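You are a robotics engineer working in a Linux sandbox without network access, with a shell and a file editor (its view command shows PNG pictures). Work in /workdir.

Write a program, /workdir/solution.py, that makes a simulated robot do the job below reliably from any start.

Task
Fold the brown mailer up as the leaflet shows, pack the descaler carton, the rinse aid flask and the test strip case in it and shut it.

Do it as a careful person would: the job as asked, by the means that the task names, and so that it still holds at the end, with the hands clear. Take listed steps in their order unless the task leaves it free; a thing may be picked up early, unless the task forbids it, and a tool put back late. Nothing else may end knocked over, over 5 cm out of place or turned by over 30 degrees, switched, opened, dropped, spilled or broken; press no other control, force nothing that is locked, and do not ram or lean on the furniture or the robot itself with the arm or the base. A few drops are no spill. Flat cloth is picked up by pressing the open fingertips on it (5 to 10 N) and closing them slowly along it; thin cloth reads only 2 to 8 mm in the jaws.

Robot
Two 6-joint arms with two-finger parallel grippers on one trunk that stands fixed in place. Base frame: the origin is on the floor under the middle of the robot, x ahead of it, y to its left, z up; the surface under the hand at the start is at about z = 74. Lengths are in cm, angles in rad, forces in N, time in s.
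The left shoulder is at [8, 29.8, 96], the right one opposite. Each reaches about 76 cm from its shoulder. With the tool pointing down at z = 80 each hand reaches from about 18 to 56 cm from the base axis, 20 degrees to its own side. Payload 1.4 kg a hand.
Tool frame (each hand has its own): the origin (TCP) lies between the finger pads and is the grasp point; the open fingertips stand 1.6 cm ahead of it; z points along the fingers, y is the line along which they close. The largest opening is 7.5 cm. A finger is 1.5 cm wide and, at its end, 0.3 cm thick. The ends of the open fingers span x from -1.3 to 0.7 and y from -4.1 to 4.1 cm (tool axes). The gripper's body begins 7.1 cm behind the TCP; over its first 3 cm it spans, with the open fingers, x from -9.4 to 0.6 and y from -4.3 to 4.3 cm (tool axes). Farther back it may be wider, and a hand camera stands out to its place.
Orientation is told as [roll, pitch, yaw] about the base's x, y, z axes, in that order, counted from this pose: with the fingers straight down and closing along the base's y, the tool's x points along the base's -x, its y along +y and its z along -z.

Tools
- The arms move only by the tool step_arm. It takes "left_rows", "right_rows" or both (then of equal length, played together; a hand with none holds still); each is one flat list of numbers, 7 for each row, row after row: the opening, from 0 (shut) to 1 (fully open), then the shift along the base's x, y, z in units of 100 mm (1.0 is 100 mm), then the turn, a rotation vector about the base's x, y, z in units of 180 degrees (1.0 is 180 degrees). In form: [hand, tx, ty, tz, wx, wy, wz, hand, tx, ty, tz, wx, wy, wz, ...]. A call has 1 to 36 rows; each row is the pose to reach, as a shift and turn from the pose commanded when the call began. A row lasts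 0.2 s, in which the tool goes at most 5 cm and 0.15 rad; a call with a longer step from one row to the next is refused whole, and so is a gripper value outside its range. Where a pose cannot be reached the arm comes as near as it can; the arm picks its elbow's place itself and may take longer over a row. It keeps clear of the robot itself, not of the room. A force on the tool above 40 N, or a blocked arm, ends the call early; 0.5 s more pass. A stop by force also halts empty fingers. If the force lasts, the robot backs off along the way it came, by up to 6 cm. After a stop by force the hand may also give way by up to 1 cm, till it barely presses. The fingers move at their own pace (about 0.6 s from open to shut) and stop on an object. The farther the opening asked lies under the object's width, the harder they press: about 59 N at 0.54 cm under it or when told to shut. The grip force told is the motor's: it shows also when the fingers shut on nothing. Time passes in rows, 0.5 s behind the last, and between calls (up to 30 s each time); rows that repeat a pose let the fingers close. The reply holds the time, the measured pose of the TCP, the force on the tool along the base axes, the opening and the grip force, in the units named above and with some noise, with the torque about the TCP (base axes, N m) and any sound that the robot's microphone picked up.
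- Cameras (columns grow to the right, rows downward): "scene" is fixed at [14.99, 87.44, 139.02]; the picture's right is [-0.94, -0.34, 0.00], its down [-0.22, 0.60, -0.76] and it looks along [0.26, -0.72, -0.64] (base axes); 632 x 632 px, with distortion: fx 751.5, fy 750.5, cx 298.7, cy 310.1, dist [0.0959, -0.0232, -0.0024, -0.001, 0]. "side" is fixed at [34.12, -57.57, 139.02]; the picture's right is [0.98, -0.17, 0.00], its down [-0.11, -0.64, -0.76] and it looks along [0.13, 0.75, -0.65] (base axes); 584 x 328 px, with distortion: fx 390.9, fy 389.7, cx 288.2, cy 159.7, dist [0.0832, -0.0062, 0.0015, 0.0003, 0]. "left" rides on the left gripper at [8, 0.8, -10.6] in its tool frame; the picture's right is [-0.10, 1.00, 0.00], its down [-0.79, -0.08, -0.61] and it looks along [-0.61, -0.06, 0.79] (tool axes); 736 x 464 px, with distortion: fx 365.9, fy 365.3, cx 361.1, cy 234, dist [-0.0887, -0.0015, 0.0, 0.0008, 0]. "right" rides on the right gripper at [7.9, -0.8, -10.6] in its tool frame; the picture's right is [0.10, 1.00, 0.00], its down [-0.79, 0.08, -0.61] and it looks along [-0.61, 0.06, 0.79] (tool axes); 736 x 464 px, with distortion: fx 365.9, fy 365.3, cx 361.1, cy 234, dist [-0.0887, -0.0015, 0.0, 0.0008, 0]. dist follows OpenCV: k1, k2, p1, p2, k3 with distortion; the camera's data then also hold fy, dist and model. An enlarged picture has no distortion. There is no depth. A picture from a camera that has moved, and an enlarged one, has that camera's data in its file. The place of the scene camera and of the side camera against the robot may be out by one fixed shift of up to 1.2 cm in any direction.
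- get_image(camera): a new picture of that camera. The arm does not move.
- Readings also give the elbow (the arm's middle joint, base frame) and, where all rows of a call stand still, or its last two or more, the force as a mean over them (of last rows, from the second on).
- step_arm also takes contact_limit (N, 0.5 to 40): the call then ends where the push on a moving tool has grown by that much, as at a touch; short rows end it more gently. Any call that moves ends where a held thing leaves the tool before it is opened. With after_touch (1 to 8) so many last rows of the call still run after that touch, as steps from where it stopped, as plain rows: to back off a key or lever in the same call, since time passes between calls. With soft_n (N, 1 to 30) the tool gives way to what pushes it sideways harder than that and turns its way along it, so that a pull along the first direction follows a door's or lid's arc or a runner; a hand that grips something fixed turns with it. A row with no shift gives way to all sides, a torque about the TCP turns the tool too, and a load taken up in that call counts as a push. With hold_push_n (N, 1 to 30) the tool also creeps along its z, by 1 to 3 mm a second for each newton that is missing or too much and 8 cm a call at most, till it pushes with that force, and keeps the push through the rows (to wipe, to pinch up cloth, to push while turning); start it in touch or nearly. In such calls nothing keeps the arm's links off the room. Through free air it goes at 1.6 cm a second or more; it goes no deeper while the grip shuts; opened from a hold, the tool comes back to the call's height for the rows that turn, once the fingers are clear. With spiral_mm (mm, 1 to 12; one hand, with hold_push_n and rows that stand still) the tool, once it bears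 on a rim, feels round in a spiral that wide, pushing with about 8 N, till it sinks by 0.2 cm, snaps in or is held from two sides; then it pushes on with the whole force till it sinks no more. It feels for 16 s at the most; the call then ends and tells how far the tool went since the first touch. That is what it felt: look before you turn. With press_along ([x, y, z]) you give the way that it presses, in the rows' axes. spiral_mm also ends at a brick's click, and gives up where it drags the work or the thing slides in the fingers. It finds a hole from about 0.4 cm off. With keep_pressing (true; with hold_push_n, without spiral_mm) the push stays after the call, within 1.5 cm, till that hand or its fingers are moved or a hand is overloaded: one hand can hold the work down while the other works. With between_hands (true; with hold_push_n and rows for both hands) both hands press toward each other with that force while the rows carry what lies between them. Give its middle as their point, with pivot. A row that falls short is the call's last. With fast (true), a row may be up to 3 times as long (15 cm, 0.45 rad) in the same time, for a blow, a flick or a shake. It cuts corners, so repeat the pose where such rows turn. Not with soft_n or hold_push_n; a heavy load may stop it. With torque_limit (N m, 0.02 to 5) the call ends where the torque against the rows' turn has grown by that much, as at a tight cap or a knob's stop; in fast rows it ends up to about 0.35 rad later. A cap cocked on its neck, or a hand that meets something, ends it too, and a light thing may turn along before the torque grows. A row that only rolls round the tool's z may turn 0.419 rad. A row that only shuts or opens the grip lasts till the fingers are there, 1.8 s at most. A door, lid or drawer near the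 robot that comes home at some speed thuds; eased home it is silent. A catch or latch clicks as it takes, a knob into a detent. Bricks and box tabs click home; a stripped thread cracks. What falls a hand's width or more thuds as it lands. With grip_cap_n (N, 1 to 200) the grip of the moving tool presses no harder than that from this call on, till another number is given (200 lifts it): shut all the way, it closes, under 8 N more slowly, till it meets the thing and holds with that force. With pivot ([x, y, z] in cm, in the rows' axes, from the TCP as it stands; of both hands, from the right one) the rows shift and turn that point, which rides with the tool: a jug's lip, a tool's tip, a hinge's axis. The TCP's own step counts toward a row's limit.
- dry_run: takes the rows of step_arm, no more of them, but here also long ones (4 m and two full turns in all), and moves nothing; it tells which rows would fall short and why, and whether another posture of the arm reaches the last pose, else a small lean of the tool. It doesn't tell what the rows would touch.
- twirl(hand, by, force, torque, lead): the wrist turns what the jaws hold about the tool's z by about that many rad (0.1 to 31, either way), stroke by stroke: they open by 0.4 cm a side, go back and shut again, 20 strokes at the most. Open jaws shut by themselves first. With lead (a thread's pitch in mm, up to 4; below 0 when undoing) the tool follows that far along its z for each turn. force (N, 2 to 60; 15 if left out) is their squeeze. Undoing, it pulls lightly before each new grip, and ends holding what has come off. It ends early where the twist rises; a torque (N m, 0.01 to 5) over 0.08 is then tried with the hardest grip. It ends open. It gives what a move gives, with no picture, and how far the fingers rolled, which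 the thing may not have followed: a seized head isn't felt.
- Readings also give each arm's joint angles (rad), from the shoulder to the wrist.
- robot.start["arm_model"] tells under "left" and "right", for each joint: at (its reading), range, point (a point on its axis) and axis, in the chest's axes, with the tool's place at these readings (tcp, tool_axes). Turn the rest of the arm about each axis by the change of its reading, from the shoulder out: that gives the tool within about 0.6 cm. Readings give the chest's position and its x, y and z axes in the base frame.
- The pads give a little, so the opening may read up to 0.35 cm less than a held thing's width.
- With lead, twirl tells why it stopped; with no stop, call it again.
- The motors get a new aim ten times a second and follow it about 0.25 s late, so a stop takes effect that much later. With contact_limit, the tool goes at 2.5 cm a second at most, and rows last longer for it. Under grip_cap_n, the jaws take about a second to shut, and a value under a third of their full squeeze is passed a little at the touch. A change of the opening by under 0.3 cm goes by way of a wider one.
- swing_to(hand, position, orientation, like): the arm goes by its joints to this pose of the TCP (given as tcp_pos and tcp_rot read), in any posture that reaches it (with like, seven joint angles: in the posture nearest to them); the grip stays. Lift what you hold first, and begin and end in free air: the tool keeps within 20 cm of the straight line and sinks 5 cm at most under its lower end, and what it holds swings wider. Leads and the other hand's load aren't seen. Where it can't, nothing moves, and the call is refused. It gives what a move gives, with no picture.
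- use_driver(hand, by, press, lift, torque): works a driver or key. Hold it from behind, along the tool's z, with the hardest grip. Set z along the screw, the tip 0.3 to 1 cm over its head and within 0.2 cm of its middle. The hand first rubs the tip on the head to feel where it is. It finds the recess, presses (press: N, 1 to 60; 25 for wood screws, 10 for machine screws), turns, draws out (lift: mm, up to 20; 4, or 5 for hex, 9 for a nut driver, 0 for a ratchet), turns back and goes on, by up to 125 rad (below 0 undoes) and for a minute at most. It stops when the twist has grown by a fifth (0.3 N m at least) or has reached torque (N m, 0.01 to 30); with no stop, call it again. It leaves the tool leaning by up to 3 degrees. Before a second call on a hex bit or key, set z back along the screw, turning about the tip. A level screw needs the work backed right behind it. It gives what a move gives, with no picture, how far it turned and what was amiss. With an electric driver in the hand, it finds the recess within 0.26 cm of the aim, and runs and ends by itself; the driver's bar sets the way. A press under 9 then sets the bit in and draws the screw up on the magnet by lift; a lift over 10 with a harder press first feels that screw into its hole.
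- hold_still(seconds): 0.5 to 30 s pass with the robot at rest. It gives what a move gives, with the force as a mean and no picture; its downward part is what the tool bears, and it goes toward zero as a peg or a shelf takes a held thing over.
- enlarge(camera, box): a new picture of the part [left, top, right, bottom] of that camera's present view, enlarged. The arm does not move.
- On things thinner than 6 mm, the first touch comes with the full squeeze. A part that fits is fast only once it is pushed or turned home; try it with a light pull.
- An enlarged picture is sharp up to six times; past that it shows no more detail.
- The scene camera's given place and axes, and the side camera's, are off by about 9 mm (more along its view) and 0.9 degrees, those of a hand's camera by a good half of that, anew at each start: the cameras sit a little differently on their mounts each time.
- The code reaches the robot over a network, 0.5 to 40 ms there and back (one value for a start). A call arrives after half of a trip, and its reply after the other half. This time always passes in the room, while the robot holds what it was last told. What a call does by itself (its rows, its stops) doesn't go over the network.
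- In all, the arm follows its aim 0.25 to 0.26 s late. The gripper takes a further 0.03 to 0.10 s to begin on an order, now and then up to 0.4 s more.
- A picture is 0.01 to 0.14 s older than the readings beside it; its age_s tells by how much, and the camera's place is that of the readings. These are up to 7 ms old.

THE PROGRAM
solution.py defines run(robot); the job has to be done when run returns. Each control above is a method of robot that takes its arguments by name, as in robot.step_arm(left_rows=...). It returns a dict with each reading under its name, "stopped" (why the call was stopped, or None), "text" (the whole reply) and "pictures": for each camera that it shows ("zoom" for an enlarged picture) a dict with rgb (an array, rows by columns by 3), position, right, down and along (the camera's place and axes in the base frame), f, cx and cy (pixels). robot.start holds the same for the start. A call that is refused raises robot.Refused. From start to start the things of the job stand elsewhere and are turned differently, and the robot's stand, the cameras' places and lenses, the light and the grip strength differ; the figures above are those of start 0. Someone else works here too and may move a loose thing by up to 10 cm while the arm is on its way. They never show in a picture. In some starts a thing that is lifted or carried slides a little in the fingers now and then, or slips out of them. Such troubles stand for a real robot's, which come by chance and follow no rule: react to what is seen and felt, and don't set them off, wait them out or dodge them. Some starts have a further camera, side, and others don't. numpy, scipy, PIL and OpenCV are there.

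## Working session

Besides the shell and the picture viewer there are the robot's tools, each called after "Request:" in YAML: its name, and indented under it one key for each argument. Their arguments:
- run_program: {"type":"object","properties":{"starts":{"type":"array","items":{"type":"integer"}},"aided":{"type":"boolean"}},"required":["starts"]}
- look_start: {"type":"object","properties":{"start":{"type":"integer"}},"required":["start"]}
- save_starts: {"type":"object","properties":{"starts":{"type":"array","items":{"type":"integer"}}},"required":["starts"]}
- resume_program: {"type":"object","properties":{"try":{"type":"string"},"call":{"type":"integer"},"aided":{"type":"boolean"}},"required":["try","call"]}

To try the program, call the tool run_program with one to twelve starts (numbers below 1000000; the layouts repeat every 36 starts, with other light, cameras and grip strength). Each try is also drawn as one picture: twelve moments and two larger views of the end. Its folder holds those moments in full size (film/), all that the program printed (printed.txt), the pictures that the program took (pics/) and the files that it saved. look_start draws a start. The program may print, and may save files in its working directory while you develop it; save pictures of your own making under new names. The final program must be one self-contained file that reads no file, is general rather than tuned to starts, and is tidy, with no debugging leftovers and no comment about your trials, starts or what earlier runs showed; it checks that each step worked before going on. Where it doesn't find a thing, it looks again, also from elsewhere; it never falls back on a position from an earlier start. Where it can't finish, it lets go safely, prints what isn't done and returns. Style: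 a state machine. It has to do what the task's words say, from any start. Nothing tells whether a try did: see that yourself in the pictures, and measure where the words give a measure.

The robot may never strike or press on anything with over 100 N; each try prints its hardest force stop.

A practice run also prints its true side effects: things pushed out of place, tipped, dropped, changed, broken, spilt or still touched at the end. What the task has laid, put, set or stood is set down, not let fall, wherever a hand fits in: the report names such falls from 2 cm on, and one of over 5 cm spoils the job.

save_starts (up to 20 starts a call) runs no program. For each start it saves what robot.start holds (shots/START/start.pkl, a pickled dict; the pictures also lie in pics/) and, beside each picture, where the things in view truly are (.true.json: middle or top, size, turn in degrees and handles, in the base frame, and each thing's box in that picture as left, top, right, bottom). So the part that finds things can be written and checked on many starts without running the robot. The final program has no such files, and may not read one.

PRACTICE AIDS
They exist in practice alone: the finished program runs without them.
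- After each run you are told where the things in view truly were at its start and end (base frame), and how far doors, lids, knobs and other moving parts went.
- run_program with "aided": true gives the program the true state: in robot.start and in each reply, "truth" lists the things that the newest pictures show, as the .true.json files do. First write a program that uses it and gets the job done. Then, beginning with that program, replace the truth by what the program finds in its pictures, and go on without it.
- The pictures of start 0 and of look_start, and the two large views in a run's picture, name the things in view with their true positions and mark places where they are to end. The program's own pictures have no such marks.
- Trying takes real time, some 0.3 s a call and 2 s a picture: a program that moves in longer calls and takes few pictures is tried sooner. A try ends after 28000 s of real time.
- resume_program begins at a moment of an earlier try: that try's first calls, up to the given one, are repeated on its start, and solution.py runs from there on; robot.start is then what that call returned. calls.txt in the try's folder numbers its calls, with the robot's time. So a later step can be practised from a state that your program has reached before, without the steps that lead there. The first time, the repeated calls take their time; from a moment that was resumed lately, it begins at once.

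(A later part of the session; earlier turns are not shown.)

```bash
cd /workdir; cat src/f_moves.py src/g_plan.py
```

```text
# --------------------------------------------------------------------- moves
# A move is a dict of named paths in the mailer's frame.  It begins with 'over', a
# pose in free air from which the hand looks once more, and ends with 'leave'.
# k is +1 for the right side and -1 for the left.

# For each flap that is lifted from the table: a point on its crease, the way to its
# free edge, its length and the crease's stiffness in N m per rad.
FLAPS = {
    'front': (vec(0, -HALF_DEPTH, 0), -Y, WALL, 0.38),
    'right wing': (vec(8.72, 18.3, 0), X, 6.0, 0.19),
    'left wing': (vec(-8.72, 18.3, 0), -X, 6.0, 0.19),
    'right inner': (vec(17.41, 0, 0), X, 6.89, 0.2),
    'left inner': (vec(-17.41, 0, 0), -X, 6.89, 0.2),
}
SIDE_LEAN = 22


def key_poses(move):
    return [path[i] for path in move.values() for i in sorted({0, len(path) // 2, len(path) - 1})]


def crease_moment(stiffness, angle):
    return stiffness * (0.47 * angle + 5) * DEG


def gazing(place, target):
    """The pose at a place from which the hand's camera has a clear view of a target."""
    axes = DOWN
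    for _ in range(3):
        sight = target - (place + axes @ vec(8, 0, -10.6))
        axes = aim(sight, Z) @ turn(Y, 21)
    return Pose(place, axes, FULL_WIDTH)


def holding(spot, tail, lean, width=FULL_WIDTH, push=25):
    """Fingertips pin a flat panel to the table."""
    def at(up, force=0):
        return tips_at(vec(*spot, CARD + up), -Z, tail, width, -force * Z, lean=lean)

    return {'over': [at(9)], 'down': [at(0.8)], 'press': [at(0, 3), at(0, 3), at(0, push)], 'leave': [at(0), at(1.5), at(10)]}


def prying(flap, along, tail, lean, top):
    """One fingertip pins a flap near its crease and the other scrapes up to its edge; then the hand tips it up."""
    hinge, outward, length, _ = FLAPS[flap]
    inset = max(length + 0.7 - FULL_WIDTH, -0.5)
    wide = length + 0.7 - inset
    pin = hinge + along * cross(Z, outward) + inset * outward + CARD * Z

    def at(angle, width, up=0.0, push=0, on_edge=0.0):
        pose = tips_at(pin + up * Z, -way(outward, angle + 90), tail, width, -push * Z, -outward, lean)
        pose.torque += cross(0.07 * outward, -on_edge * Z)
        return pose

    def pinched(angle, on_edge):
        span = length - inset * cos(angle)
        return at(angle, span, 0, 21, on_edge).opened(span - 1)

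    return {'over': [at(-2, wide, 6)],
            'down': [at(-2, wide, 0.9)],
            'press': [at(-2, wide, 0, 3), at(-2.3, wide, 0, 21, 2)],
            'close': [pinched(-2.3, 2)],
            'lift': [pinched(angle, -angle / 20) for angle in np.linspace(0, top, 5)[1:]],
            'leave': [at(top, FULL_WIDTH, 0, 21), at(top, FULL_WIDTH, 0.3, 2), at(top - 4, FULL_WIDTH, 2),
                      at(top / 2, FULL_WIDTH, 6)]}


def wedging(flap, along, tail, lean, tilt, rest, top):
    """A finger goes under a flap's raised edge, lifts it and pushes it over to the angle `top`."""
    hinge, outward, length, stiffness = FLAPS[flap]
    shut = tilt > 22
    hinge = hinge + along * cross(Z, outward) + 0.3 * shut * outward
    radius, full, slope = length - 1.2, 0.0 if shut else FULL_WIDTH, 90 - tilt

    def on_face(angle, radius, width, force=(0, 0, 0)):
        point = hinge + radius * way(outward, angle) + CARD / 2 * (Z + way(outward, angle - 90) * min(1, angle / 60))
        return tips_at(point, -way(outward, slope), tail, width, force, outward, lean)

    def at(angle):
        push = crease_moment(stiffness, angle) * 100 / (length if angle < slope else radius)
        inward = np.interp(angle, (30, 70, 100, 140), (5.5, 3, 2.5, 1))
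        force = (push * way(outward, angle + 90) - inward * way(outward, angle)) * (angle > rest - 3)
        width = np.interp(angle, (20, 80), (full, 0.4 * full))
        if angle >= slope:
            return on_face(angle, radius, width, force)
        bite = np.interp(angle, (35, 70), (length * sin(10) - 0.3, 1.2))
        point = hinge + CARD / 2 * Z + length * way(outward, angle) - bite * way(outward, slope - 12 * shut)
        return tips_at(point, -way(outward, slope), tail, width, force, outward, lean)

    start = 10 if rest < 22 else rest
    beside = on_face(0, length + 1, full).raised(0.25 if tilt > 4 else 0.45) if rest < 22 else at(start).shifted(1.5 * outward)
    return {'over': [beside.raised(6)],
            'down': [beside],
            'meet': [at(start).loaded(), at(start)],
            'fold': [at(angle) for angle in np.linspace(start, top, int((top - start) / 11) + 2)[1:]],
            'back': [at(angle) for angle in np.linspace(top, 98, 4)[1:]] + [at(88).loaded()],
            'leave': [at(88).drawn(6.5).opened(4.5)]}


def gripping(point, fingers, tail, lean, width=4.0):
    """The jaws come down on either side of a standing panel and shut on it."""
    grip = tips_at(point, fingers, tail, lean=lean)
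    return {'over': [grip.drawn(6.5).opened(width)], 'down': [grip.opened(width)], 'shut': [grip],
            'leave': [grip, grip.opened(3), grip.opened(3), grip.drawn(6.5).opened(3)]}


def flap_gripping(mailer, flap, along, angle, end, lean):
    """The jaws near the edge of a standing flap, as if it stood at this angle; the tail points to one end of its crease."""
    hinge, outward, length, _ = FLAPS[flap]
    local, i, across = mailer.moved(Frame(0, 0, 0)), INDEX[flap], cross(Z, outward)
    point = local.origins[i] + local.axes[i] @ (hinge + along * across + (length - 2.4) * outward) - TABLE * Z
    axes = local.folded({flap: angle}).axes[i]
    return gripping(point, -axes @ outward, axes @ across * end, lean)


def cranking(lean):
    """The hand carries the level lid up and forward by its right wing, which folds the back wall."""
    move = gripping(vec(8.72, 16.3, 2.0), -Z, Y, lean, 4.5)
    lid_crease = vec(0, HALF_DEPTH + WALL, CARD / 2)

    def at(wall, lid, down, effort):
        top = vec(0, HALF_DEPTH, CARD / 2) + WALL * way(Y, wall)
        pose = move['shut'][0].turned(turn(X, lid), lid_crease, top - lid_crease)
        force = 9.0 * effort * way(Y, wall + 90) - down * way(Y, wall)
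        return pose.loaded(force, torque=cross((top - pose.place) * (0, 0.01, 0.01), force) - 0.29 * effort * X)

    last = at(92, 8, 0, 0)
    move.update(
        raise_wall=[at(*stage) for stage in ((15, 0, 0, 0.3), (30, 0, 0, 0.48), (50, 0, 0, 0.7), (70, 0, 2, 0.9),
                                             (90, 0, 4, 1), (100, 2, 6, 1), (110, 4, 9, 1))],
        fold=[at(*stage) for stage in ((125, 7, 8, 1), (138, 10, 6, 1.05), (150, 14, 4, 1.1), (158, 18, 3, 1.15))],
        back=[at(*stage) for stage in ((140, 15, 5, 0.75), (122, 13, 5, 0.5), (106, 10, 4, 0.25), (92, 8, 2, 0))],
        leave=[last.opened(3.75), last.opened(3.75), last.drawn(7).opened(3.75)])
    return move


def ear_pose(k, j, wall, ear, width=0.0, radius=3.4, height=4.6, facing=None):
    """The jaws astride an ear from above; j is +1 for the back wall and -1 for the front."""
    up, inward = way(j * Y, wall), way(j * Y, wall + 90)

    def along(angle):
        return k * X * cos(angle) + inward * sin(angle)

    point = vec(k * 9.49, j * HALF_DEPTH, CARD / 2) + radius * along(ear) + height * up
    return tips_at(point, -up, -j * along(ear if facing is None else facing), width, lean=SIDE_LEAN * (j > 0))


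def ear_twisting(k, j, wall, rest):
    """The hand grips an ear from above and turns it well past square."""
    top = 149 if j > 0 else 155
    start = max(rest, 0 if j > 0 else 22)

    def at(ear, effort):
        return ear_pose(k, j, 89, ear).loaded(torque=j * k * -effort * crease_moment(0.128, ear) * way(j * Y, 89))

    first = ear_pose(k, j, wall, rest, 3.4, 3.2, facing=start).shifted(0.2 * (j < 0) * (rest < 22) * -Y)
    free = ear_pose(k, j, 89, 92, 1.9)
    return {'over': [first.raised(7)],
            'down': [first],
            'shut': [ear_pose(k, j, wall, start + 8, 2.25), ear_pose(k, j, wall, start + 8)],
            'fold': [at(ear, 1) for ear in np.linspace(start + 20, top, 12)],
            'back': [at(ear, (ear - 90) / 70) for ear in np.linspace(top, 92, 6)[1:]],
            'leave': [free, free, free.raised(7)]}


def propping(k, wall, ear):
    """The hand holds a back ear so that the back wall stands upright."""
    def at(wall, ear, width):
        return ear_pose(k, 1, wall, ear, width, height=4.4)

    return {'over': [at(wall, ear, 3).raised(7)], 'down': [at(wall, ear, 3)], 'shut': [at(wall, ear, 0)],
            'press': [at(91, 90, 0), at(92, 90, 0).loaded(-14 * Z)],
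            'leave': [at(90, 90, 0), at(88, 90, 2.25), at(88, 90, 2.25), at(88, 90, 2.25).raised(8)]}


def wall_gripping(k, y, height, lean, push):
    """The hand grips a finished side wall and presses it to the table."""
    move = gripping(vec(k * 9.48, y, height), -Z, Y, lean, 3.0)
    grip = move['shut'][0]
    move['press'] = [grip.loaded(-push * Z, at=vec(k * 9.48, y, height))]
    return move


def fork(k, x, z, tilt, width, inward=0, down=0):
    """The tip of the outer finger at (x, z), with the hand tilted outward, bearing on the side wall's top."""
    pose = tips_at(vec(k * x, -0.4, z), -way(k * X, 90 - tilt), Y, width, jaw=k * X, lean=SIDE_LEAN)
    return pose.loaded(vec(-k * inward, 0, -down), at=vec(k * 9.4, -0.4, 7))


def side_rolling(k, risen):
    """The fingers lift a side wall by its edge unless it has risen, sweep it in over the ears and press its top down."""
    outward = k * X

    def at_edge(outer, inner, bite, preload):
        edge = (vec(k * 10.12, -0.4, CARD / 2) + WALL * way(outward, outer) + 0.68 * way(outward, outer + inner / 2)
                + 6.89 * way(outward, outer + inner) + CARD / 2 * way(outward, outer + inner - 90))
        force = 1.5 * way(outward, outer + inner + 90) - preload * way(outward, outer + inner / 2)
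        return tips_at(edge - bite * way(outward, 70), -way(outward, 58), Y, 0, force, lean=SIDE_LEAN)

    def leading(x, z, inward=0, down=0):
        return fork(k, x + 3 * cos(45), z - 3 * sin(45), 45, 3, inward, down)

    start = leading(21, 6.5) if risen else tips_at(vec(k * 25.5, -0.4, 0.4), -way(outward, 58), Y, lean=SIDE_LEAN)
    lift = [at_edge(*stage) for stage in ((8, 18, 0.9, 3), (16, 24, 1.0, 2.5), (26, 30, 1.8, 2), (36, 36, 3.2, 1))]
    return {'over': [start.raised(6)],
            'down': [start],
            'meet': [start if risen else at_edge(0, 11, 0.9, 2.5)],
            'sweep': lift * (not risen) + [leading(*stage) for stage in (
                (18, 6.5), (17, 6.5), (15, 7, 2, 0), (12, 8.5, 2.5, 0), (9.3, 8.6, 3, 1), (8.5, 8.3, 5, 4), (7.9, 7.9, 4, 6))],
            'press': [fork(k, 10, z, 45, 3, 2, down) for z, down in ((5, 8), (4.2, 10), (3.5, 14), (3.4, 17))],
            'upright': [fork(k, 10, 3.6, 24, 3.2, 1, 2), fork(k, 10.6, 2.8, -8, 3.2)],
            'leave': [fork(k, 11, 2.4, 0, 2.8), fork(k, 11, 9.5, 0, 2.8)]}


def side_locking(k, push):
    """The jaws shut on a rolled side wall and slide down it till its tabs snap into the slots."""
    def at(x, z, down=0, width=0.0):
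        return fork(k, x, z, -8, 1.6, 0, down).opened(width)

    return {'shut': [at(10.6, 2.8, 4)], 'loosen': [at(10.6, 2.6, 7)], 'slide': [at(10.7, 1.7, push)],
            'open': [at(10.7, 1.7, 0, width) for width in np.linspace(0.6, 2.3, 9)]}


def side_seating(k):
    """Shut fingertips press a side wall's top home."""
    def at(z, push=0):
        return tips_at(vec(k * 9.3, -0.4, z), -Z, Y, 0, -push * Z, lean=SIDE_LEAN)

    return {'over': [at(10)], 'down': [at(8.2)], 'press': [at(7.5, 3), at(7.3, 17)], 'leave': [at(7.3), at(12)]}


def item_grip(name, end, lean, skew=0, along=0):
    """In an item's own frame, the jaws across it; the gripper's long side points to the given end."""
    size = ITEMS[name][0]
    grip = tips_at(vec(-end * (along + lean / 25), 0, size[2] - 1.25), -Z, turn(Z, skew) @ X * end, lean=max(lean, 0))
    grip = grip.turned(turn(grip.axes[:, 1], -min(lean, 0)), grip.place + 1.3 * grip.axes[:, 2])
    return {'over': [grip.raised(7).opened(FULL_WIDTH)], 'down': [grip.opened(FULL_WIDTH)], 'shut': [grip]}


def dragging(name, toward, slope, distance):
    """In an item's own frame, two fingertips reach behind it and pull it in the given direction."""
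    behind = np.abs(toward) @ ITEMS[name][0] / 2 + 1.9
    hook = tips_at(-behind * toward + 0.6 * Z, -way(toward, slope), Z, 3.0)
    pulled = hook.shifted(distance * toward)
    return {'over': [hook.shifted(2 * toward + 6 * Z)], 'down': [hook.raised(2), hook],
            'pull': [hook.toward(pulled, 0.5), pulled], 'leave': [pulled.shifted(-toward + Z), pulled.raised(7)]}

# ------------------------------------------------------------------ planning

Choice = namedtuple('Choice', 'score hand move swept')
HAND_GAP = 3.5
LIFTED = 5.5
HANDLES = ('front', 'right wing', 'left wing')
BUILDING_PLACE = Frame(39.5, 0, -90)


def ranked(options, frame, mailer, skip=()):
    """Of options (hand, move, cost) in a frame, those that the arms can do, best first."""
    choices = []
    for hand, move, cost in options:
        score, swept = ease(hand, frame.poses(key_poses(move)))
        if score > 0:
            choices.append(Choice(score - cost - max(0, 0.5 - mailer.room(swept, skip)) / 2, hand, move, swept))
    return sorted(choices, key=lambda choice: -choice.score)


def best(choices, what):
    if not choices:
        raise Setback(f'no hand can {what}')
    return choices[0]


def paired(workers, holders, frame, across=0 * X):
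    """The best pair of a working and a holding hand that keep clear of each other, in a list.

    A holder does best where it is not set off from the worker in the direction `across`.
    """
    top, found = -np.inf, []
    for hand in HANDS:
        others = [holder for holder in holders if holder.hand != hand]
        bodies = np.array([balls(other.hand, frame.pose(other.move['press'][0])) for other in others]).reshape(-1, 4)
        merits = vec(*(other.score for other in others))
        places = vec(*(other.move['press'][0].place @ across for other in others))
        for worker in (worker for worker in workers if worker.hand == hand and others):
            scores = np.minimum(worker.score, merits) + 0.2 * (worker.score + merits)
            if scores.max() <= top:
                break
            apart = (cdist(bodies[:, :3], worker.swept[:, :3]) - worker.swept[:, 3]).min(1) - bodies[:, 3]
            room = apart.reshape(len(others), -1).min(1)
            scores -= np.abs(places - worker.move['down'][0].place @ across) / 25 + np.maximum(0, 6 - room) / 5
            scores[room < HAND_GAP] = -np.inf
            if scores.max() > top:
                top, found = scores.max(), [(worker, others[scores.argmax()])]
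    return found


def flap_approaches(flap):
    """The hands, the places along a flap and the sides for the gripper's tail from which it may be worked."""
    across = cross(Z, FLAPS[flap][1])
    return product(HANDS, (-7, -3.5, 3.5, 7) if flap == 'front' else (0,), (across, -across))


def plan_prying(mailer, flap):
    options = ((hand, prying(flap, along, tail, lean, top), abs(lean) / 60 + (30 - top) / 12)
               for hand, along, tail in flap_approaches(flap) for lean, top in product((-14, 0, 12, 22, 30), (26, 30)))
    return best(ranked(options, mailer.frame, mailer, [flap]), 'lift the ' + flap)


def plan_holding(mailer, hands, spots, width=FULL_WIDTH):
    options = ((hand, holding(spot, turn(Z, angle) @ X, lean, width), abs(lean) / 200)
               for hand, spot, angle, lean in product(hands, spots, range(0, 360, 45), (-20, 0, 15, 24, 32)))
    return ranked(options, mailer.frame, mailer)


def plan_wedging(mailer, flap):
    """A hand that folds the front wall or a wing, and one that holds the panel next to it."""
    outward = FLAPS[flap][1]
    if flap == 'front':
        top, spots = 150, product((-7, -3.5, 0, 3.5, 7), (-1, 1))
    else:
        top, spots = 168, product(vec(-3, -5.5, -7.8) * outward[0], (14.5, 17.5, 20))
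    options = ((hand, wedging(flap, along, tail, lean, tilt, mailer[flap], top),
                abs(lean) / 100 + max(0, 20 - tilt + 12 * (tilt > 22)) / 50)
               for hand, along, tail in flap_approaches(flap) for lean, tilt in product((-15, 0, 15, 28), (0, 10, 20, 25, 32)))
    workers = ranked(options, mailer.frame, mailer, [name for name in NAMES if flap in name])
    holders = plan_holding(mailer, sorted({OTHER[worker.hand] for worker in workers}), spots)
    return best(paired(workers, holders, mailer.frame, cross(Z, outward)), 'fold the ' + flap)


def first_flap(mailer):
    """The flap that is best folded where the blank lies, to serve as its handle."""
    def merit(flap):
        try:
            choices = plan_prying(mailer, flap), *plan_wedging(mailer.folded({flap: 10}), flap)
        except Setback:
            return -9
        return min(choice.score for choice in choices) + 0.4 * (flap == 'front')

    if mailer['front'] > LIFTED or merit('front') > 0.65:
        return 'front'
    return next((flap for flap in HANDLES if mailer[flap] > LIFTED), None) or max(HANDLES, key=merit)


def plan_cranking(mailer):
    options = (('right', cranking(lean), abs(lean - 24) / 80) for lean in (0, 8, 16, 24, 32))
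    workers = ranked(options, mailer.frame, mailer, ['right wing', 'lid'])
    rising = [worker._replace(swept=ease('right', mailer.frame.poses(worker.move['raise_wall']))[1]) for worker in workers]
    holders = plan_holding(mailer.folded({'back': 110, 'lid': -106}), ['left'], product((-6, -4), (-0.8, 0.7)), 1.5)
    return best(paired(rising, holders, mailer.frame), 'fold the back wall')


def carrying_frames(mailer, goal, far):
    """The frames on the mailer's way to a goal, bent toward the robot where it would reach beyond x = far."""
    count = int(max(abs(wrap(goal.yaw - mailer.frame.yaw)) / 6, norm(goal.origin - mailer.frame.origin) / 1.5)) + 2
    frames = [mailer.frame.toward(goal, part) for part in np.linspace(0, 1, count)]
    reach = [np.vstack(mailer.moved(frame).outline())[:, 0].max() for frame in frames]
    far = max(far, reach[0], reach[-1])
    return [Frame(frame.origin[0] - max(0, x - far), frame.origin[1], frame.yaw) for frame, x in zip(frames, reach)]


def plan_carrying(mailer, frames):
    """The grip on a standing flap that carries the mailer farthest along the frames, and those that it passes."""
    plans = []
    for flap in [flap for flap in HANDLES if mailer[flap] > 65]:
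        ways = product((-4, 4), [mailer[flap]]) if flap == 'front' else product([0], (mailer[flap], 90))
        for hand, (along, angle), end, lean in product(HANDS, ways, (1, -1), (0, 15, 30, -15)):
            move = flap_gripping(mailer, flap, along, angle, end, lean)
            option = (hand, move, abs(lean) / 60 + 0.3 * (flap != 'front'))
            passed = list(takewhile(bool, (ranked([option], frame, mailer.moved(frame), [flap, 'lid']) for frame in frames)))
            if len(passed) > 1:
                swept = np.vstack([choices[0].swept for choices in passed[::3] + passed[-1:]])
                plans.append((Choice(min(choices[0].score for choices in passed), hand, move, swept), frames[:len(passed)]))
    return best(sorted(plans, key=lambda plan: -len(plan[1]) - 3 * plan[0].score), 'move the mailer')


def cells(points):
    return (points[..., :2] - GRID[0, 0, :2]) / CELL


def room_map(shapes):
    """For each cell of the grid, the distance to the nearest of some convex shapes."""
    canvas = np.ones(GRID.shape[:2], np.uint8)
    for corners in shapes:
        cv2.fillConvexPoly(canvas, cv2.convexHull((cells(corners) * 8).astype(np.int32)), 0, shift=3)
    return np.minimum(cv2.distanceTransform(canvas, cv2.DIST_L2, 5) * CELL, 50)


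def item_rim(name, frame):
    """Points round an item, with room for the flask's cap."""
    half = ITEMS[name][0] / 2 + 1.9 * X * name.endswith('flask')
    return frame.points(np.array(list(product((-1, -0.5, 0, 0.5, 1), (-1, 1), (0,)))) * half)


class Table:
    """The part of the table that may be used, as a map of the distance from its border."""

    def __init__(self, views, shapes):
        corners = np.vstack(shapes)
        low, high = corners.min(0), corners.max(0)
        self.far = max(60, high[0])
        self.flat_place = Frame(np.clip(self.far - 29, 31.5, 38.5), 0, -90)
        votes = sum(bare_table(view, GRID.reshape(-1, 3)) for view in views).reshape(GRID.shape[:2])
        usable = ((votes > 0) | (room_map(shapes) < 2.5)).astype(np.uint8)
        usable = cv2.morphologyEx(usable, cv2.MORPH_CLOSE, np.ones((3, 3)))
        usable &= ((GRID >= (max(18, low[0] - 4), low[1] - 8, 0)) & (GRID <= (self.far, high[1] + 2, 99))).all(2)
        self.room = cv2.distanceTransform(usable, cv2.DIST_L2, 5) * CELL

    def working_room(self, blank, flap):
        """For each cell, how far it lies outside what the blank and the hands will need if this flap is folded first."""
        carried = blank.folded({flap: 90})
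        swept = [corners for frame in carrying_frames(carried, self.flat_place, self.far) for corners in carried.moved(frame).outline()]
        worked = (blank.outline([flap]) + Mailer(self.flat_place).outline(['left wing', 'right wing'])
                  + Mailer(BUILDING_PLACE).outline(['left inner', 'right inner'] + ['front'] * (flap != 'front')))
        return np.minimum(room_map(swept + carried.moved(BUILDING_PLACE).outline()) - 1.5, room_map(worked) - 4.2)


def in_the_way(name, frame, room):
    return lookup(room, cells(item_rim(name, frame))[None]).min() < 0


def plan_packing(name, frame, mailer, floor):
    """Grips on an item from which it can be laid in the box, each with its path from beside the box into it."""
    plans = []
    options = [(hand, item_grip(name, end, lean), abs(lean - 12) / 60) for hand, end, lean in product(HANDS, (1, -1), (10, 18, 27))]
    for choice in ranked(options, frame, mailer):
        grip, k = choice.move['shut'][0], SIGN[choice.hand]
        laid = grip.turned(turn(Z, 0 if grip.axes[0, 0] * k > 0 else 180), shift=vec(0, 0.5, floor))
        laying = {'beside': [laid.shifted(vec(k * 18, 0, 3.2 - floor))],
                  'over': [laid.shifted(vec(k * x, 0, 9 - floor)) for x in (17, 0)], 'down': [laid.raised(0.3)]}
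        plans += [(choice._replace(score=min(choice.score, end.score)), end)
                  for end in ranked([(choice.hand, laying, 0)], mailer.frame, mailer, NAMES)]
    return sorted(plans, key=lambda plan: -plan[0].score)


def free_spots(name, frame, table, room, others):
    """Frames on the table, out of the way and apart from other items, nearest first."""
    room = np.minimum(np.minimum(room, table.room - 0.5), room_map(others) - 4)
    centres = GRID[::3, ::3].reshape(-1, 3)
    spots = []
    for yaw in range(0, 180, 30):
        rims = centres[:, None] + item_rim(name, Frame(0, 0, yaw)) - TABLE * Z
        for centre, spare in zip(centres, lookup(room, cells(rims)).min(1)):
            if spare > 0:
                spots.append((norm(centre - frame.origin) - 3 * min(spare, 2), Frame(*centre[:2], yaw)))
    return [spot for _, spot in sorted(spots, key=lambda spot: spot[0])]


def plan_picking(name, frame, mailer):
    options = [(hand, item_grip(name, end, lean, skew, along), abs(lean) / 100 + abs(skew) / 40 + along / 4)
               for hand, end, lean, skew, along in product(HANDS, (1, -1), (-20, 0, 15, 30, 44), (0, 14, -14), (0, 1))]
    return ranked(options, frame, mailer)


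def plan_shifting(name, grips, spots):
    """Of these grips and spots, a pair with which an item can be set down and be packed later; or None."""
    grips = [grip for hand in HANDS for grip in [grip for grip in grips if grip.hand == hand][:4]]
    for spot, grip, flip in product(spots[:500], sorted(grips, key=lambda grip: -grip.score), (0, 180)):
        goal = Frame(*spot.origin[:2], spot.yaw + flip)
        if ease(grip.hand, goal.poses(key_poses(grip.move)))[0] > 0.3:
            if any(plan[0].score > 0.3 for plan in plan_packing(name, spot, Mailer(BUILDING_PLACE), CARD)):
                return grip, goal
    return None


def plan_dragging(name, frame, mailer):
    """A pull that brings an item nearer to an arm."""
    options = []
    for hand, aside, slope in product(HANDS, (0, 20, -20, 40, -40), (48, 55, 65)):
        inward = (arm_base(hand) - frame.origin) * (1, 1, 0)
        toward = frame.axes.T @ turn(Z, aside) @ inward / norm(inward)
        distance = np.clip(norm(inward) - 44, 5, 16)
        passed = frame.points(np.outer(np.linspace(0, distance, 4), toward))
        blocked = max(0, 5 - mailer.distances(passed).min())
        options.append((hand, dragging(name, toward, slope, distance), abs(aside) / 80 + blocked / 3 + norm(inward) / 30))
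    return best(ranked(options, frame, mailer), 'reach the ' + name)
```

```bash
cd /workdir; cat src/h_crew.py src/i_job.py
```

```text
# ---------------------------------------------------------- moving and looking

LOOKOUTS = ((30, 24, 100), (28, 34, 99), (25, 44, 98), (22, 52, 100))


def locate(views, guess, shapes, reach):
    """The fit of the mailer to the views.

    `shapes` are the crease angles that it may have by now; `reach` is how far it may have slid.
    """
    def fitted(mailer, slide, loose):
        creases = np.where(np.abs(mailer.angles) > 1, 2.5, 0.3)
        creases[[INDEX[name] for name in loose]] = 10
        return Fit(views, mailer, vec(1, 1, 3) * slide, creases, [0.05, 0.05, 0.05, 0.12, 0.12, 0.12])

    loose = sorted({name for shape in shapes for name in shape})
    fit = fitted(guess, reach, loose)
    fit.align([0, 1, 2], vec(0.4, 0.4, 1.5) * reach, 3)
    fit.refine()
    if shapes:
        placed = fit.mailer()
        chosen = max((placed.folded(shape) for shape in shapes), key=lambda mailer: fitted(mailer, 1, ()).full_score(0 * fit.change))
        fit = fitted(chosen, 1, loose)
        fit.refine((8, 6, 4, 3, 3))
    return fit


class Crew(Arms):
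    """Takes the hands round the mailer and keeps track of it."""

    def __init__(self, robot):
        super().__init__(robot)
        self.mailer = None
        self.shapes = []
        self.releases = {}
        self.laden = None

    def body(self, hand):
        return balls(hand, self.pose(hand), self.joints(hand))

    def clearances(self, hand, pose, other):
        q = joints_for(hand, pose)
        if joint_room(q) < -0.02:
            return np.full(6, -99.0)
        body = balls(hand, pose, q)
        load = [(*(pose.place + pose.axes @ vec(x, 0, 1)), 3) for x in (-2.5, 2.5) if hand == self.laden]
        return vec(self.mailer.room(np.vstack([body, *load])), gap(body, other) - 2.8, platform_room(body) - 0.3,
                   table_room(body) - 2, pose.place[2] - TABLE - 4.5, 60 - (body[:, 0] + body[:, 3]).max())

    def route(self, hand, goal):
        """A path through free air to the goal, or None."""
        start, other = self.goal(hand), self.body(OTHER[hand])
        if joint_room(joints_for(hand, goal)) < 0:
            return None
        needed = np.minimum(1.5, np.minimum(*(self.clearances(hand, pose, other) for pose in (start, goal))) - 0.3)
        needed[1] = max(needed[1], 0)
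        home = Pose(vec(32, -26 * SIGN[hand], 99), DOWN, goal.width)
        for via, height in product(([], [home]), (0, 84, 88, 93, 98, 104)):
            first, last = (pose.raised(max(0, height - pose.place[2])) for pose in (start, goal))
            stops = [stop for stop in (start, first, *via, last, goal) if joint_room(joints_for(hand, stop)) > -0.02]
            path = [pose for a, b in zip(stops, stops[1:]) if norm(a.place - b.place) > 0.01 for pose in joint_path(hand, a, b)]
            if all((self.clearances(hand, pose, other) >= needed).all() for pose in path):
                return path or [goal]
        return None

    def reach(self, hand, goal):
        path = self.route(hand, goal)
        if path is None and OTHER[hand] not in self.releases:
            self.park(OTHER[hand], LOOKOUTS[2:])
            path = self.route(hand, goal)
        if path is None:
            raise Setback(f'the {hand} hand finds no way')
        self.play({hand: path}, step=4.4, swing=7.7, hold=1, free=True)

    def park(self, hand, places=LOOKOUTS, avoid=None):
        """Takes a hand to a place from which it sees the mailer, clear of some balls."""
        for x, y, z in places:
            pose = gazing(vec(x, -y * SIGN[hand], z), self.mailer.frame.points((0, 5, 0)))
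            if ease(hand, [pose])[0] > 0 and (avoid is None or gap(balls(hand, pose), avoid) > 6):
                if norm(self.goal(hand).place - pose.place) < 1 and norm(turn_of(self.goal(hand).axes @ pose.axes.T)) < 15:
                    return
                path = self.route(hand, pose)
                if path:
                    self.play({hand: path}, step=4.4, swing=7.7, hold=1, free=True)
                    return

    def park_both(self):
        for hand in sorted(HANDS, key=lambda hand: self.goal(hand).place[2], reverse=True):
            self.park(hand)

    def look(self, cameras, reach=1.0):
        """Brings the mailer's pose and creases up to date."""
        views = [self.view(camera) for camera in cameras]
        for each in (reach, 3 * reach, 9 * reach):
            fit = locate(views, self.mailer, self.shapes, each)
            if fit.share > 0.55:
                self.mailer, self.shapes = fit.mailer(), []
                return
        raise Setback('the mailer is not seen clearly')

    def expect(self, changes, *others):
        """Notes the crease angles that a step should leave, and those that it may leave if it fails."""
        self.mailer = self.mailer.folded(changes)
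        self.shapes = [changes, *others] * bool(others)

    def do(self, hand, path, **manner):
        self.play({hand: self.mailer.frame.poses(path)}, **manner)

    def go_over(self, hand, move, frame):
        if OTHER[hand] not in self.releases:
            swept = np.vstack([balls(hand, pose) for pose in frame.poses(key_poses(move)) if joints_for(hand, pose) is not None])
            if gap(self.body(OTHER[hand]), swept) < 6:
                self.park(OTHER[hand], avoid=swept)
        self.reach(hand, frame.pose(move['over'][0]))

    def begin(self, hand, move):
        """Takes the hand over the place of a move, looks once more and goes down."""
        planned = self.mailer.frame
        self.go_over(hand, move, planned)
        self.look([hand])
        if not self.mailer.frame.near(planned, 2.5, 7):
            raise Setback('the mailer lies elsewhere now')
        self.releases[hand] = self.mailer.frame.poses(move['over'][::-1])
        self.do(hand, move['over'] + move['down'], hold=1, free=True)
        self.settle(hand)

    def hold(self, hand, move):
        """Sets a hand to hold the mailer till it is told to let go."""
        self.begin(hand, move)
        self.releases[hand] = self.mailer.frame.poses(move['leave'])
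        if 'shut' in move:
            self.shut_on(hand, move['shut'])
        self.do(hand, move['press'], step=0.4 if 'shut' not in move else 1)

    def shut_on(self, hand, path):
        self.do(hand, path, hold=3)
        if self.width(hand) < 0.08:
            raise Setback(f'the {hand} hand has missed the card')

    def let_go(self, hand, path=None):
        """Takes the hand off the mailer, along this path or the one that was kept for it."""
        kept = self.releases.pop(hand)
        self.arm[hand].cap, self.arm[hand].bias = FULL_GRIP, np.zeros(6)
        self.play({hand: self.mailer.frame.poses(path) if path else kept}, step=1.5)

# ------------------------------------------------------------- state machine

SURVEY = ((-85, 9, 22), (-45, 20, 24), (0, 7, 21), (0, 24, 22), (45, 16, 26), (85, 9, 22), (-20, 14, 28), (20, 28, 18))
SEARCH = (((30, 30, 98), (42, 38)), ((36, 26, 100), (60, 26)), ((24, 36, 102), (30, 42)), ((34, 14, 100), (52, 8)),
          ((24, 18, 102), (28, 18)))
STANDING = {'front': 72, 'right wing': 86, 'left wing': 86, 'back': 66}
VISITS = {'inspect': 150, 'recover': 25, 'carry': 12, 'pry': 7}
ITEM_GRIP = 25


def lone(name, angles):
    return [{name: angle} for angle in angles]


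def side_shape(side, outer, top, inner):
    return {side + ' outer': outer, side + ' top': top, side + ' inner': inner}


class Job(Crew):
    """The states.  Each is a method that returns the next state, or nothing to have the work inspected."""

    def __init__(self, robot):
        super().__init__(robot)
        self.table = self.needed_room = None
        self.items, self.packed, self.locked = {}, [], set()
        self.visits = Counter()

    def work(self):
        state = ('survey',)
        while state != ('done',):
            self.visits[state] += 1
            if self.visits[state] > VISITS.get(state[0], 5):
                return self.give_up(state)
            try:
                state = getattr(self, state[0])(*state[1:]) or ('inspect',)
            except Setback as setback:
                print(f'{" ".join(state)}: {setback}')
                state = ('recover',)
        print('The mailer is packed and shut.')

    def recover(self):
        """Gets both hands off the work."""
        if self.laden:
            self.set_down(self.laden)
        for hand in reversed(list(self.releases)):
            pose = self.pose(hand).opened(min(FULL_WIDTH, self.width(hand) + 2))
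            self.releases.pop(hand)
            self.arm[hand].cap = FULL_GRIP
            self.play({hand: [pose, pose, pose.drawn(3), pose.drawn(5).raised(4)]}, step=1.5)
        return ('survey',) if self.table is None else None

    def give_up(self, state):
        try:
            self.recover()
            if self.mailer:
                self.park_both()
        except Setback as setback:
            print(setback)
        left = [name for name in ITEMS if name not in self.packed]
        print(f'Not done: the step "{" ".join(state)}" keeps failing.', f'Not packed: {", ".join(left)}.' * bool(left),
              'The mailer is not shut.')

    def inspect(self):
        """Looks at the work with both hands and names the next state."""
        self.park_both()
        self.look(HANDS, 1.5)
        return self.next_state()

    def next_state(self):
        mailer = self.mailer
        if mailer['back'] < STANDING['back'] and not self.locked:
            for name, frame in self.items.items():
                if in_the_way(name, frame, self.needed_room):
                    return 'shift', name
            if mailer['back'] < 10 and not mailer.frame.near(self.table.flat_place, 2.5, 7):
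                return self.raising(first_flap(mailer)) or ('carry',)
            return self.raising('right wing') or self.raising('left wing') or ('crank',)
        if not mailer.frame.near(BUILDING_PLACE, 2.2, 6):
            return 'carry',
        if not self.locked and self.raising('front'):
            return self.raising('front')
        for side in ('right', 'left'):
            if mailer[side + ' outer'] < 20 and min(mailer[side + ' front ear'], mailer[side + ' back ear']) < 70:
                return 'twist_ears', side
        for side in ('right', 'left'):
            if side not in self.locked:
                return ('pry', side + ' inner') if mailer[side + ' inner'] < LIFTED else ('roll', side)
        for name in ITEMS:
            if name not in self.packed:
                return 'pack', name
        return 'shut_lid',

    def raising(self, flap):
        """The state that takes a flap further toward standing, if it does not stand."""
        if self.mailer[flap] < STANDING[flap]:
            return ('pry' if self.mailer[flap] < LIFTED else 'fold'), flap
        return None

    def survey(self):
        """Finds the blank and the items, and measures the errors of the arms and their cameras against the blank."""
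        for hand in HANDS:
            self.restart(hand)
        views = [self.view(camera) for camera in ('scene', *HANDS)]
        for hand, view in zip(HANDS, views[1:]):
            self.calibration.fingers[hand] = fit_fingers(hand, [view])
            self.calibration.mounts[hand] = self.calibration.fingers[hand][0]
        fit = Fit(views, Mailer(find_blank(views)[0]), (2, 2, 4), np.zeros(len(NAMES)), (1, 1, 1, 2, 2, 3))
        fit.refine((16, 12, 9, 6, 4))
        self.mailer = fit.mailer()
        self.calibration.sightings, views = [], views[:1]
        for hand in HANDS:
            self.park(OTHER[hand], LOOKOUTS[1:])
            views += self.sight_blank(hand)
        self.mailer = Mailer(self.calibration.solve(self.mailer.frame))
        for hand in HANDS:
            self.relax(hand)
        for view in views[1:]:
            view.place, view.axes = self.calibration.camera(view.hand, view.joints)
        self.park_both()
        self.note_items(views[1:])
        for name in ITEMS:
            views += [] if name in self.items else self.search(name)
        self.table = Table(views, self.mailer.outline() + [item_corners(name, frame) for name, frame in self.items.items()])
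        self.needed_room = self.table.working_room(self.mailer, first_flap(self.mailer))

    def sight_blank(self, hand):
        """Takes pictures of the blank from several sides for the calibration."""
        target = self.mailer.frame.points((0, 6, 0))
        target[0] = min(target[0], 46)
        ahead, views = (target - arm_base(hand)) * (1, 1, 0), []
        for swing, back, up in SURVEY:
            pose = gazing(target - back * turn(Z, swing) @ ahead / norm(ahead) + up * Z, target)
            if len(views) < 6 and ease(hand, [pose])[0] > 0.2 and self.route(hand, pose):
                self.reach(hand, pose)
                view = self.view(hand)
                fit = Fit([view], self.mailer, np.zeros(3), np.zeros(len(NAMES)), (2, 2, 1, 3, 3, 5))
                fit.align(Fit.CAMERAS + np.array([0, 1, 2, 5]), (2, 2, 1, 4))
                fit.refine()
                if fit.share > 0.6:
                    self.calibration.add(hand, view.joints, fit)
                    views.append(view)
        if len(views) < 4:
            raise Setback(f'the {hand} hand has seen too little of the blank')
        return views

    def note_items(self, views, names=ITEMS):
        for name in names:
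            frame, quality = max((find_item(view, name) for view in views), key=lambda sighting: sighting[1])
            if quality > 0.55:
                self.items[name] = frame

    def search(self, name):
        """Looks over the table till an item is seen; returns the views that it took."""
        self.items.pop(name, None)
        views = []
        for hand, ((x, y, z), (far, aside)) in product(HANDS if name.endswith('flask') else HANDS[::-1], SEARCH):
            k = -SIGN[hand]
            self.reach(hand, gazing(vec(x, k * y, z), vec(far, k * aside, TABLE)))
            views.append(self.view(hand))
            self.note_items(views[-1:], [each for each in ITEMS if each not in self.items and each not in self.packed])
            if name in self.items:
                return views
        raise Setback(f'the {name} is nowhere to be seen')

    def pry(self, flap):
        """Bends a flat flap so far that its edge stays off the table."""
        _, hand, move, _ = plan_prying(self.mailer, flap)
        self.begin(hand, move)
        self.expect({flap: 10}, *lone(flap, (0, 5, 15, 22)))
        self.do(hand, move['press'], step=0.4, hold=1)
        self.arm[hand].cap = 13
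        self.do(hand, move['close'], hold=4)
        self.do(hand, move['lift'], step=2, hold=8)
        self.let_go(hand, move['leave'])

    def fold(self, flap):
        """Folds the front wall or a wing well past square, so that it stays standing."""
        (_, hand, move, swept), holder = plan_wedging(self.mailer, flap)
        self.hold(holder.hand, holder.move)
        self.begin(hand, move)
        self.expect({flap: 84 if flap == 'front' else 102}, *lone(flap, range(0, 112, 8)))
        self.do(hand, move['meet'], step=0.5, hold=1)
        self.do(hand, move['fold'], step=1)
        self.wait(10 if flap == 'front' else 6)
        self.let_go(hand, move['back'] + move['leave'])
        self.let_go(holder.hand)

    def carry(self):
        """Takes the mailer by a standing flap to the place where the next steps are done."""
        goal = BUILDING_PLACE if self.mailer['back'] > 10 else self.table.flat_place
        (_, hand, move, _), frames = plan_carrying(self.mailer, carrying_frames(self.mailer, goal, self.table.far))
        self.go_over(hand, move, self.mailer.frame)
        self.park(OTHER[hand], avoid=ease(hand, [frame.pose(move['shut'][0]) for frame in frames])[1])
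        self.begin(hand, move)
        self.shut_on(hand, move['shut'])
        grip = move['shut'][0]
        self.play({hand: [frame.pose(grip.raised(0.4)) for frame in [self.mailer.frame] + frames[1:]] + [frames[-1].pose(grip)]},
                  swing=7.4, hold=1)
        self.mailer = self.mailer.moved(frames[-1])
        self.settle(hand)
        self.let_go(hand, move['leave'])

    def crank(self):
        """Folds the back wall."""
        (_, hand, move, _), holder = plan_cranking(self.mailer)
        self.hold(holder.hand, holder.move)
        self.begin(hand, move)
        self.shut_on(hand, move['shut'])
        self.expect({'back': 77, 'lid': -86}, *({'back': angle, 'lid': -angle * 1.1} for angle in range(0, 90, 10)))
        self.do(hand, move['raise_wall'], step=1)
        self.let_go(holder.hand)
        self.park(holder.hand)
        self.do(hand, move['fold'], step=1)
        self.wait(10)
        self.do(hand, move['back'], step=1)
        self.let_go(hand, move['leave'])

    def twist_ears(self, side):
        """Turns the two ears of one side in."""
        k = SIGN[side]
        self.hold(OTHER[side], holding((-k * 20.5, 0), -k * X, -10))
        for j, wall in ((1, 'back'), (-1, 'front')):
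            ear = f'{side} {wall} ear'
            if self.mailer[ear] < 70:
                move = ear_twisting(k, j, self.mailer[wall], self.mailer[ear])
                self.begin(side, move)
                self.shut_on(side, move['shut'])
                self.expect({ear: 90}, *lone(ear, range(0, 110, 12)))
                self.do(side, move['fold'], swing=7.4)
                self.wait(6.5 + 1.5 * j)
                self.do(side, move['back'], swing=7.4)
                self.let_go(side, move['leave'])
        self.let_go(OTHER[side])

    def roll(self, side):
        """Rolls a side wall over the ears and presses its tabs into the slots."""
        k, other = SIGN[side], OTHER[side]
        if other in self.locked:
            self.hold(other, wall_gripping(-k, 0, 4, SIDE_LEAN, 12))
        else:
            self.hold(other, propping(-k, self.mailer['back'], self.mailer[other + ' back ear']))
            self.expect({'back': 90})
        move = side_rolling(k, self.mailer[side + ' outer'] > 25)
        self.begin(side, move)
        self.expect(side_shape(side, 90, 90, 90), *(side_shape(side, *shape) for shape in (
            (0, 0, 0), (0, 0, 12), (20, 10, 25), (35, 20, 45), (51, 25, 72), (51, 55, 60), (88, 69, 109))))
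        self.do(side, move['meet'], step=0.5, hold=1)
        self.do(side, move['sweep'] + move['press'], step=1)
        self.wait(6)
        self.do(side, move['upright'])
        clicks, lock = self.clicks, side_locking(k, 14)
        self.do(side, lock['shut'], hold=2)
        self.arm[side].cap = 12
        self.do(side, lock['loosen'], hold=2)
        self.do(side, lock['slide'], step=0.3)
        self.let_go(side, lock['open'] + move['leave'])
        seat = side_seating(k)
        self.do(side, seat['over'] + seat['down'], hold=2, free=True)
        self.settle(side)
        self.do(side, seat['press'], step=0.4, hold=2)
        self.do(side, seat['leave'], hold=1)
        if self.clicks > clicks:
            self.locked.add(side)
        self.let_go(other)

    def over_item(self, name, hand, move):
        """Takes the hand over an item, looks once more and goes down; returns the item's frame."""
        planned = self.items[name]
        self.go_over(hand, move, planned)
        frame, quality = find_item(self.view(hand), name)
        if quality < 0.4:
            self.search(name)
            raise Setback(f'the {name} was not under the hand')
        self.items[name] = Frame(*frame.origin[:2], planned.yaw + wrap(2 * (frame.yaw - planned.yaw)) / 2)
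        if not self.items[name].near(planned, 2.5, 15):
            raise Setback(f'the {name} lies elsewhere now')
        self.releases[hand] = self.items[name].poses(move['over'])
        self.play({hand: self.items[name].poses(move['over'] + move['down'])}, step=2, hold=1, free=True)
        self.settle(hand)
        return self.items[name]

    def pick(self, name, hand, move):
        grip = self.over_item(name, hand, move).pose(move['shut'][0])
        self.arm[hand].cap = ITEM_GRIP
        self.play({hand: [grip]}, hold=6)
        self.laden = hand
        self.check_load(name, hand)
        self.play({hand: [grip.raised(3.2)]}, step=1.2)
        self.check_load(name, hand)

    def check_load(self, name, hand):
        if abs(self.width(hand) - ITEMS[name][0][1]) > 0.9:
            raise Setback(f'the {name} is not in the jaws')

    def set_down(self, hand):
        """Lowers what the jaws hold till it bears on something, and lets go."""
        while self.width(hand) > 1 and self.error(hand)[2] > -0.35 and self.goal(hand).place[2] > TABLE + 1.3:
            self.play({hand: [self.goal(hand).raised(-0.5)]})
        pose = self.goal(hand).opened(min(FULL_WIDTH, self.width(hand) + 0.9))
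        self.arm[hand].cap, self.laden = FULL_GRIP, None
        self.releases.pop(hand, None)
        self.play({hand: [pose] * 4 + [pose.raised(max(7, TABLE + 11.5 - pose.place[2]))]}, step=1.5)

    def shift(self, name):
        """Puts an item where it is out of the way and can be packed from, or drags it nearer."""
        frame, built = self.items[name], self.mailer['back'] > 10
        others = [item_rim(other, place) for other, place in self.items.items() if other != name]
        room = room_map(self.mailer.outline()) - 4 if built else self.needed_room
        grips = plan_picking(name, frame, self.mailer)
        plan = plan_shifting(name, grips, free_spots(name, frame, self.table, room, others))
        if plan is None:
            _, hand, move, _ = plan_dragging(name, frame, self.mailer)
            frame = self.over_item(name, hand, move)
            self.play({hand: frame.poses(move['pull'])}, step=1.2)
            self.releases[hand] = frame.poses(move['leave'])
            self.let_go(hand)
            self.items[name] = Frame(*frame.points(move['pull'][-1].place - move['down'][-1].place)[:2], frame.yaw)
            self.note_items([self.view(hand)], [name])
            return
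        (_, hand, move, _), spot = plan
        self.pick(name, hand, move)
        grip = spot.pose(move['shut'][0])
        self.reach(hand, grip.raised(3.2))
        self.check_load(name, hand)
        self.play({hand: [grip.raised(0.3)]}, step=1, hold=1, free=True)
        self.items[name] = spot
        self.set_down(hand)

    def pack(self, name):
        """Lays an item in the box, on those that are there already."""
        floor = CARD + sum(ITEMS[each][0][2] for each in self.packed)
        plans = plan_packing(name, self.items[name], self.mailer, floor)
        if not plans:
            return 'shift', name
        (_, hand, move, _), (_, _, laying, _) = plans[0]
        self.pick(name, hand, move)
        self.go_over(hand, {'over': laying['beside'] + laying['over']}, self.mailer.frame)
        self.check_load(name, hand)
        self.do(hand, laying['over'], step=2, hold=1, free=True)
        self.settle(hand)
        self.check_load(name, hand)
        self.do(hand, laying['down'], step=1, hold=1, free=True)
        self.set_down(hand)
        self.packed.append(name)
        del self.items[name]

    def shut_lid(self):
        return 'done',


def run(robot):
    Job(robot).work()
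```

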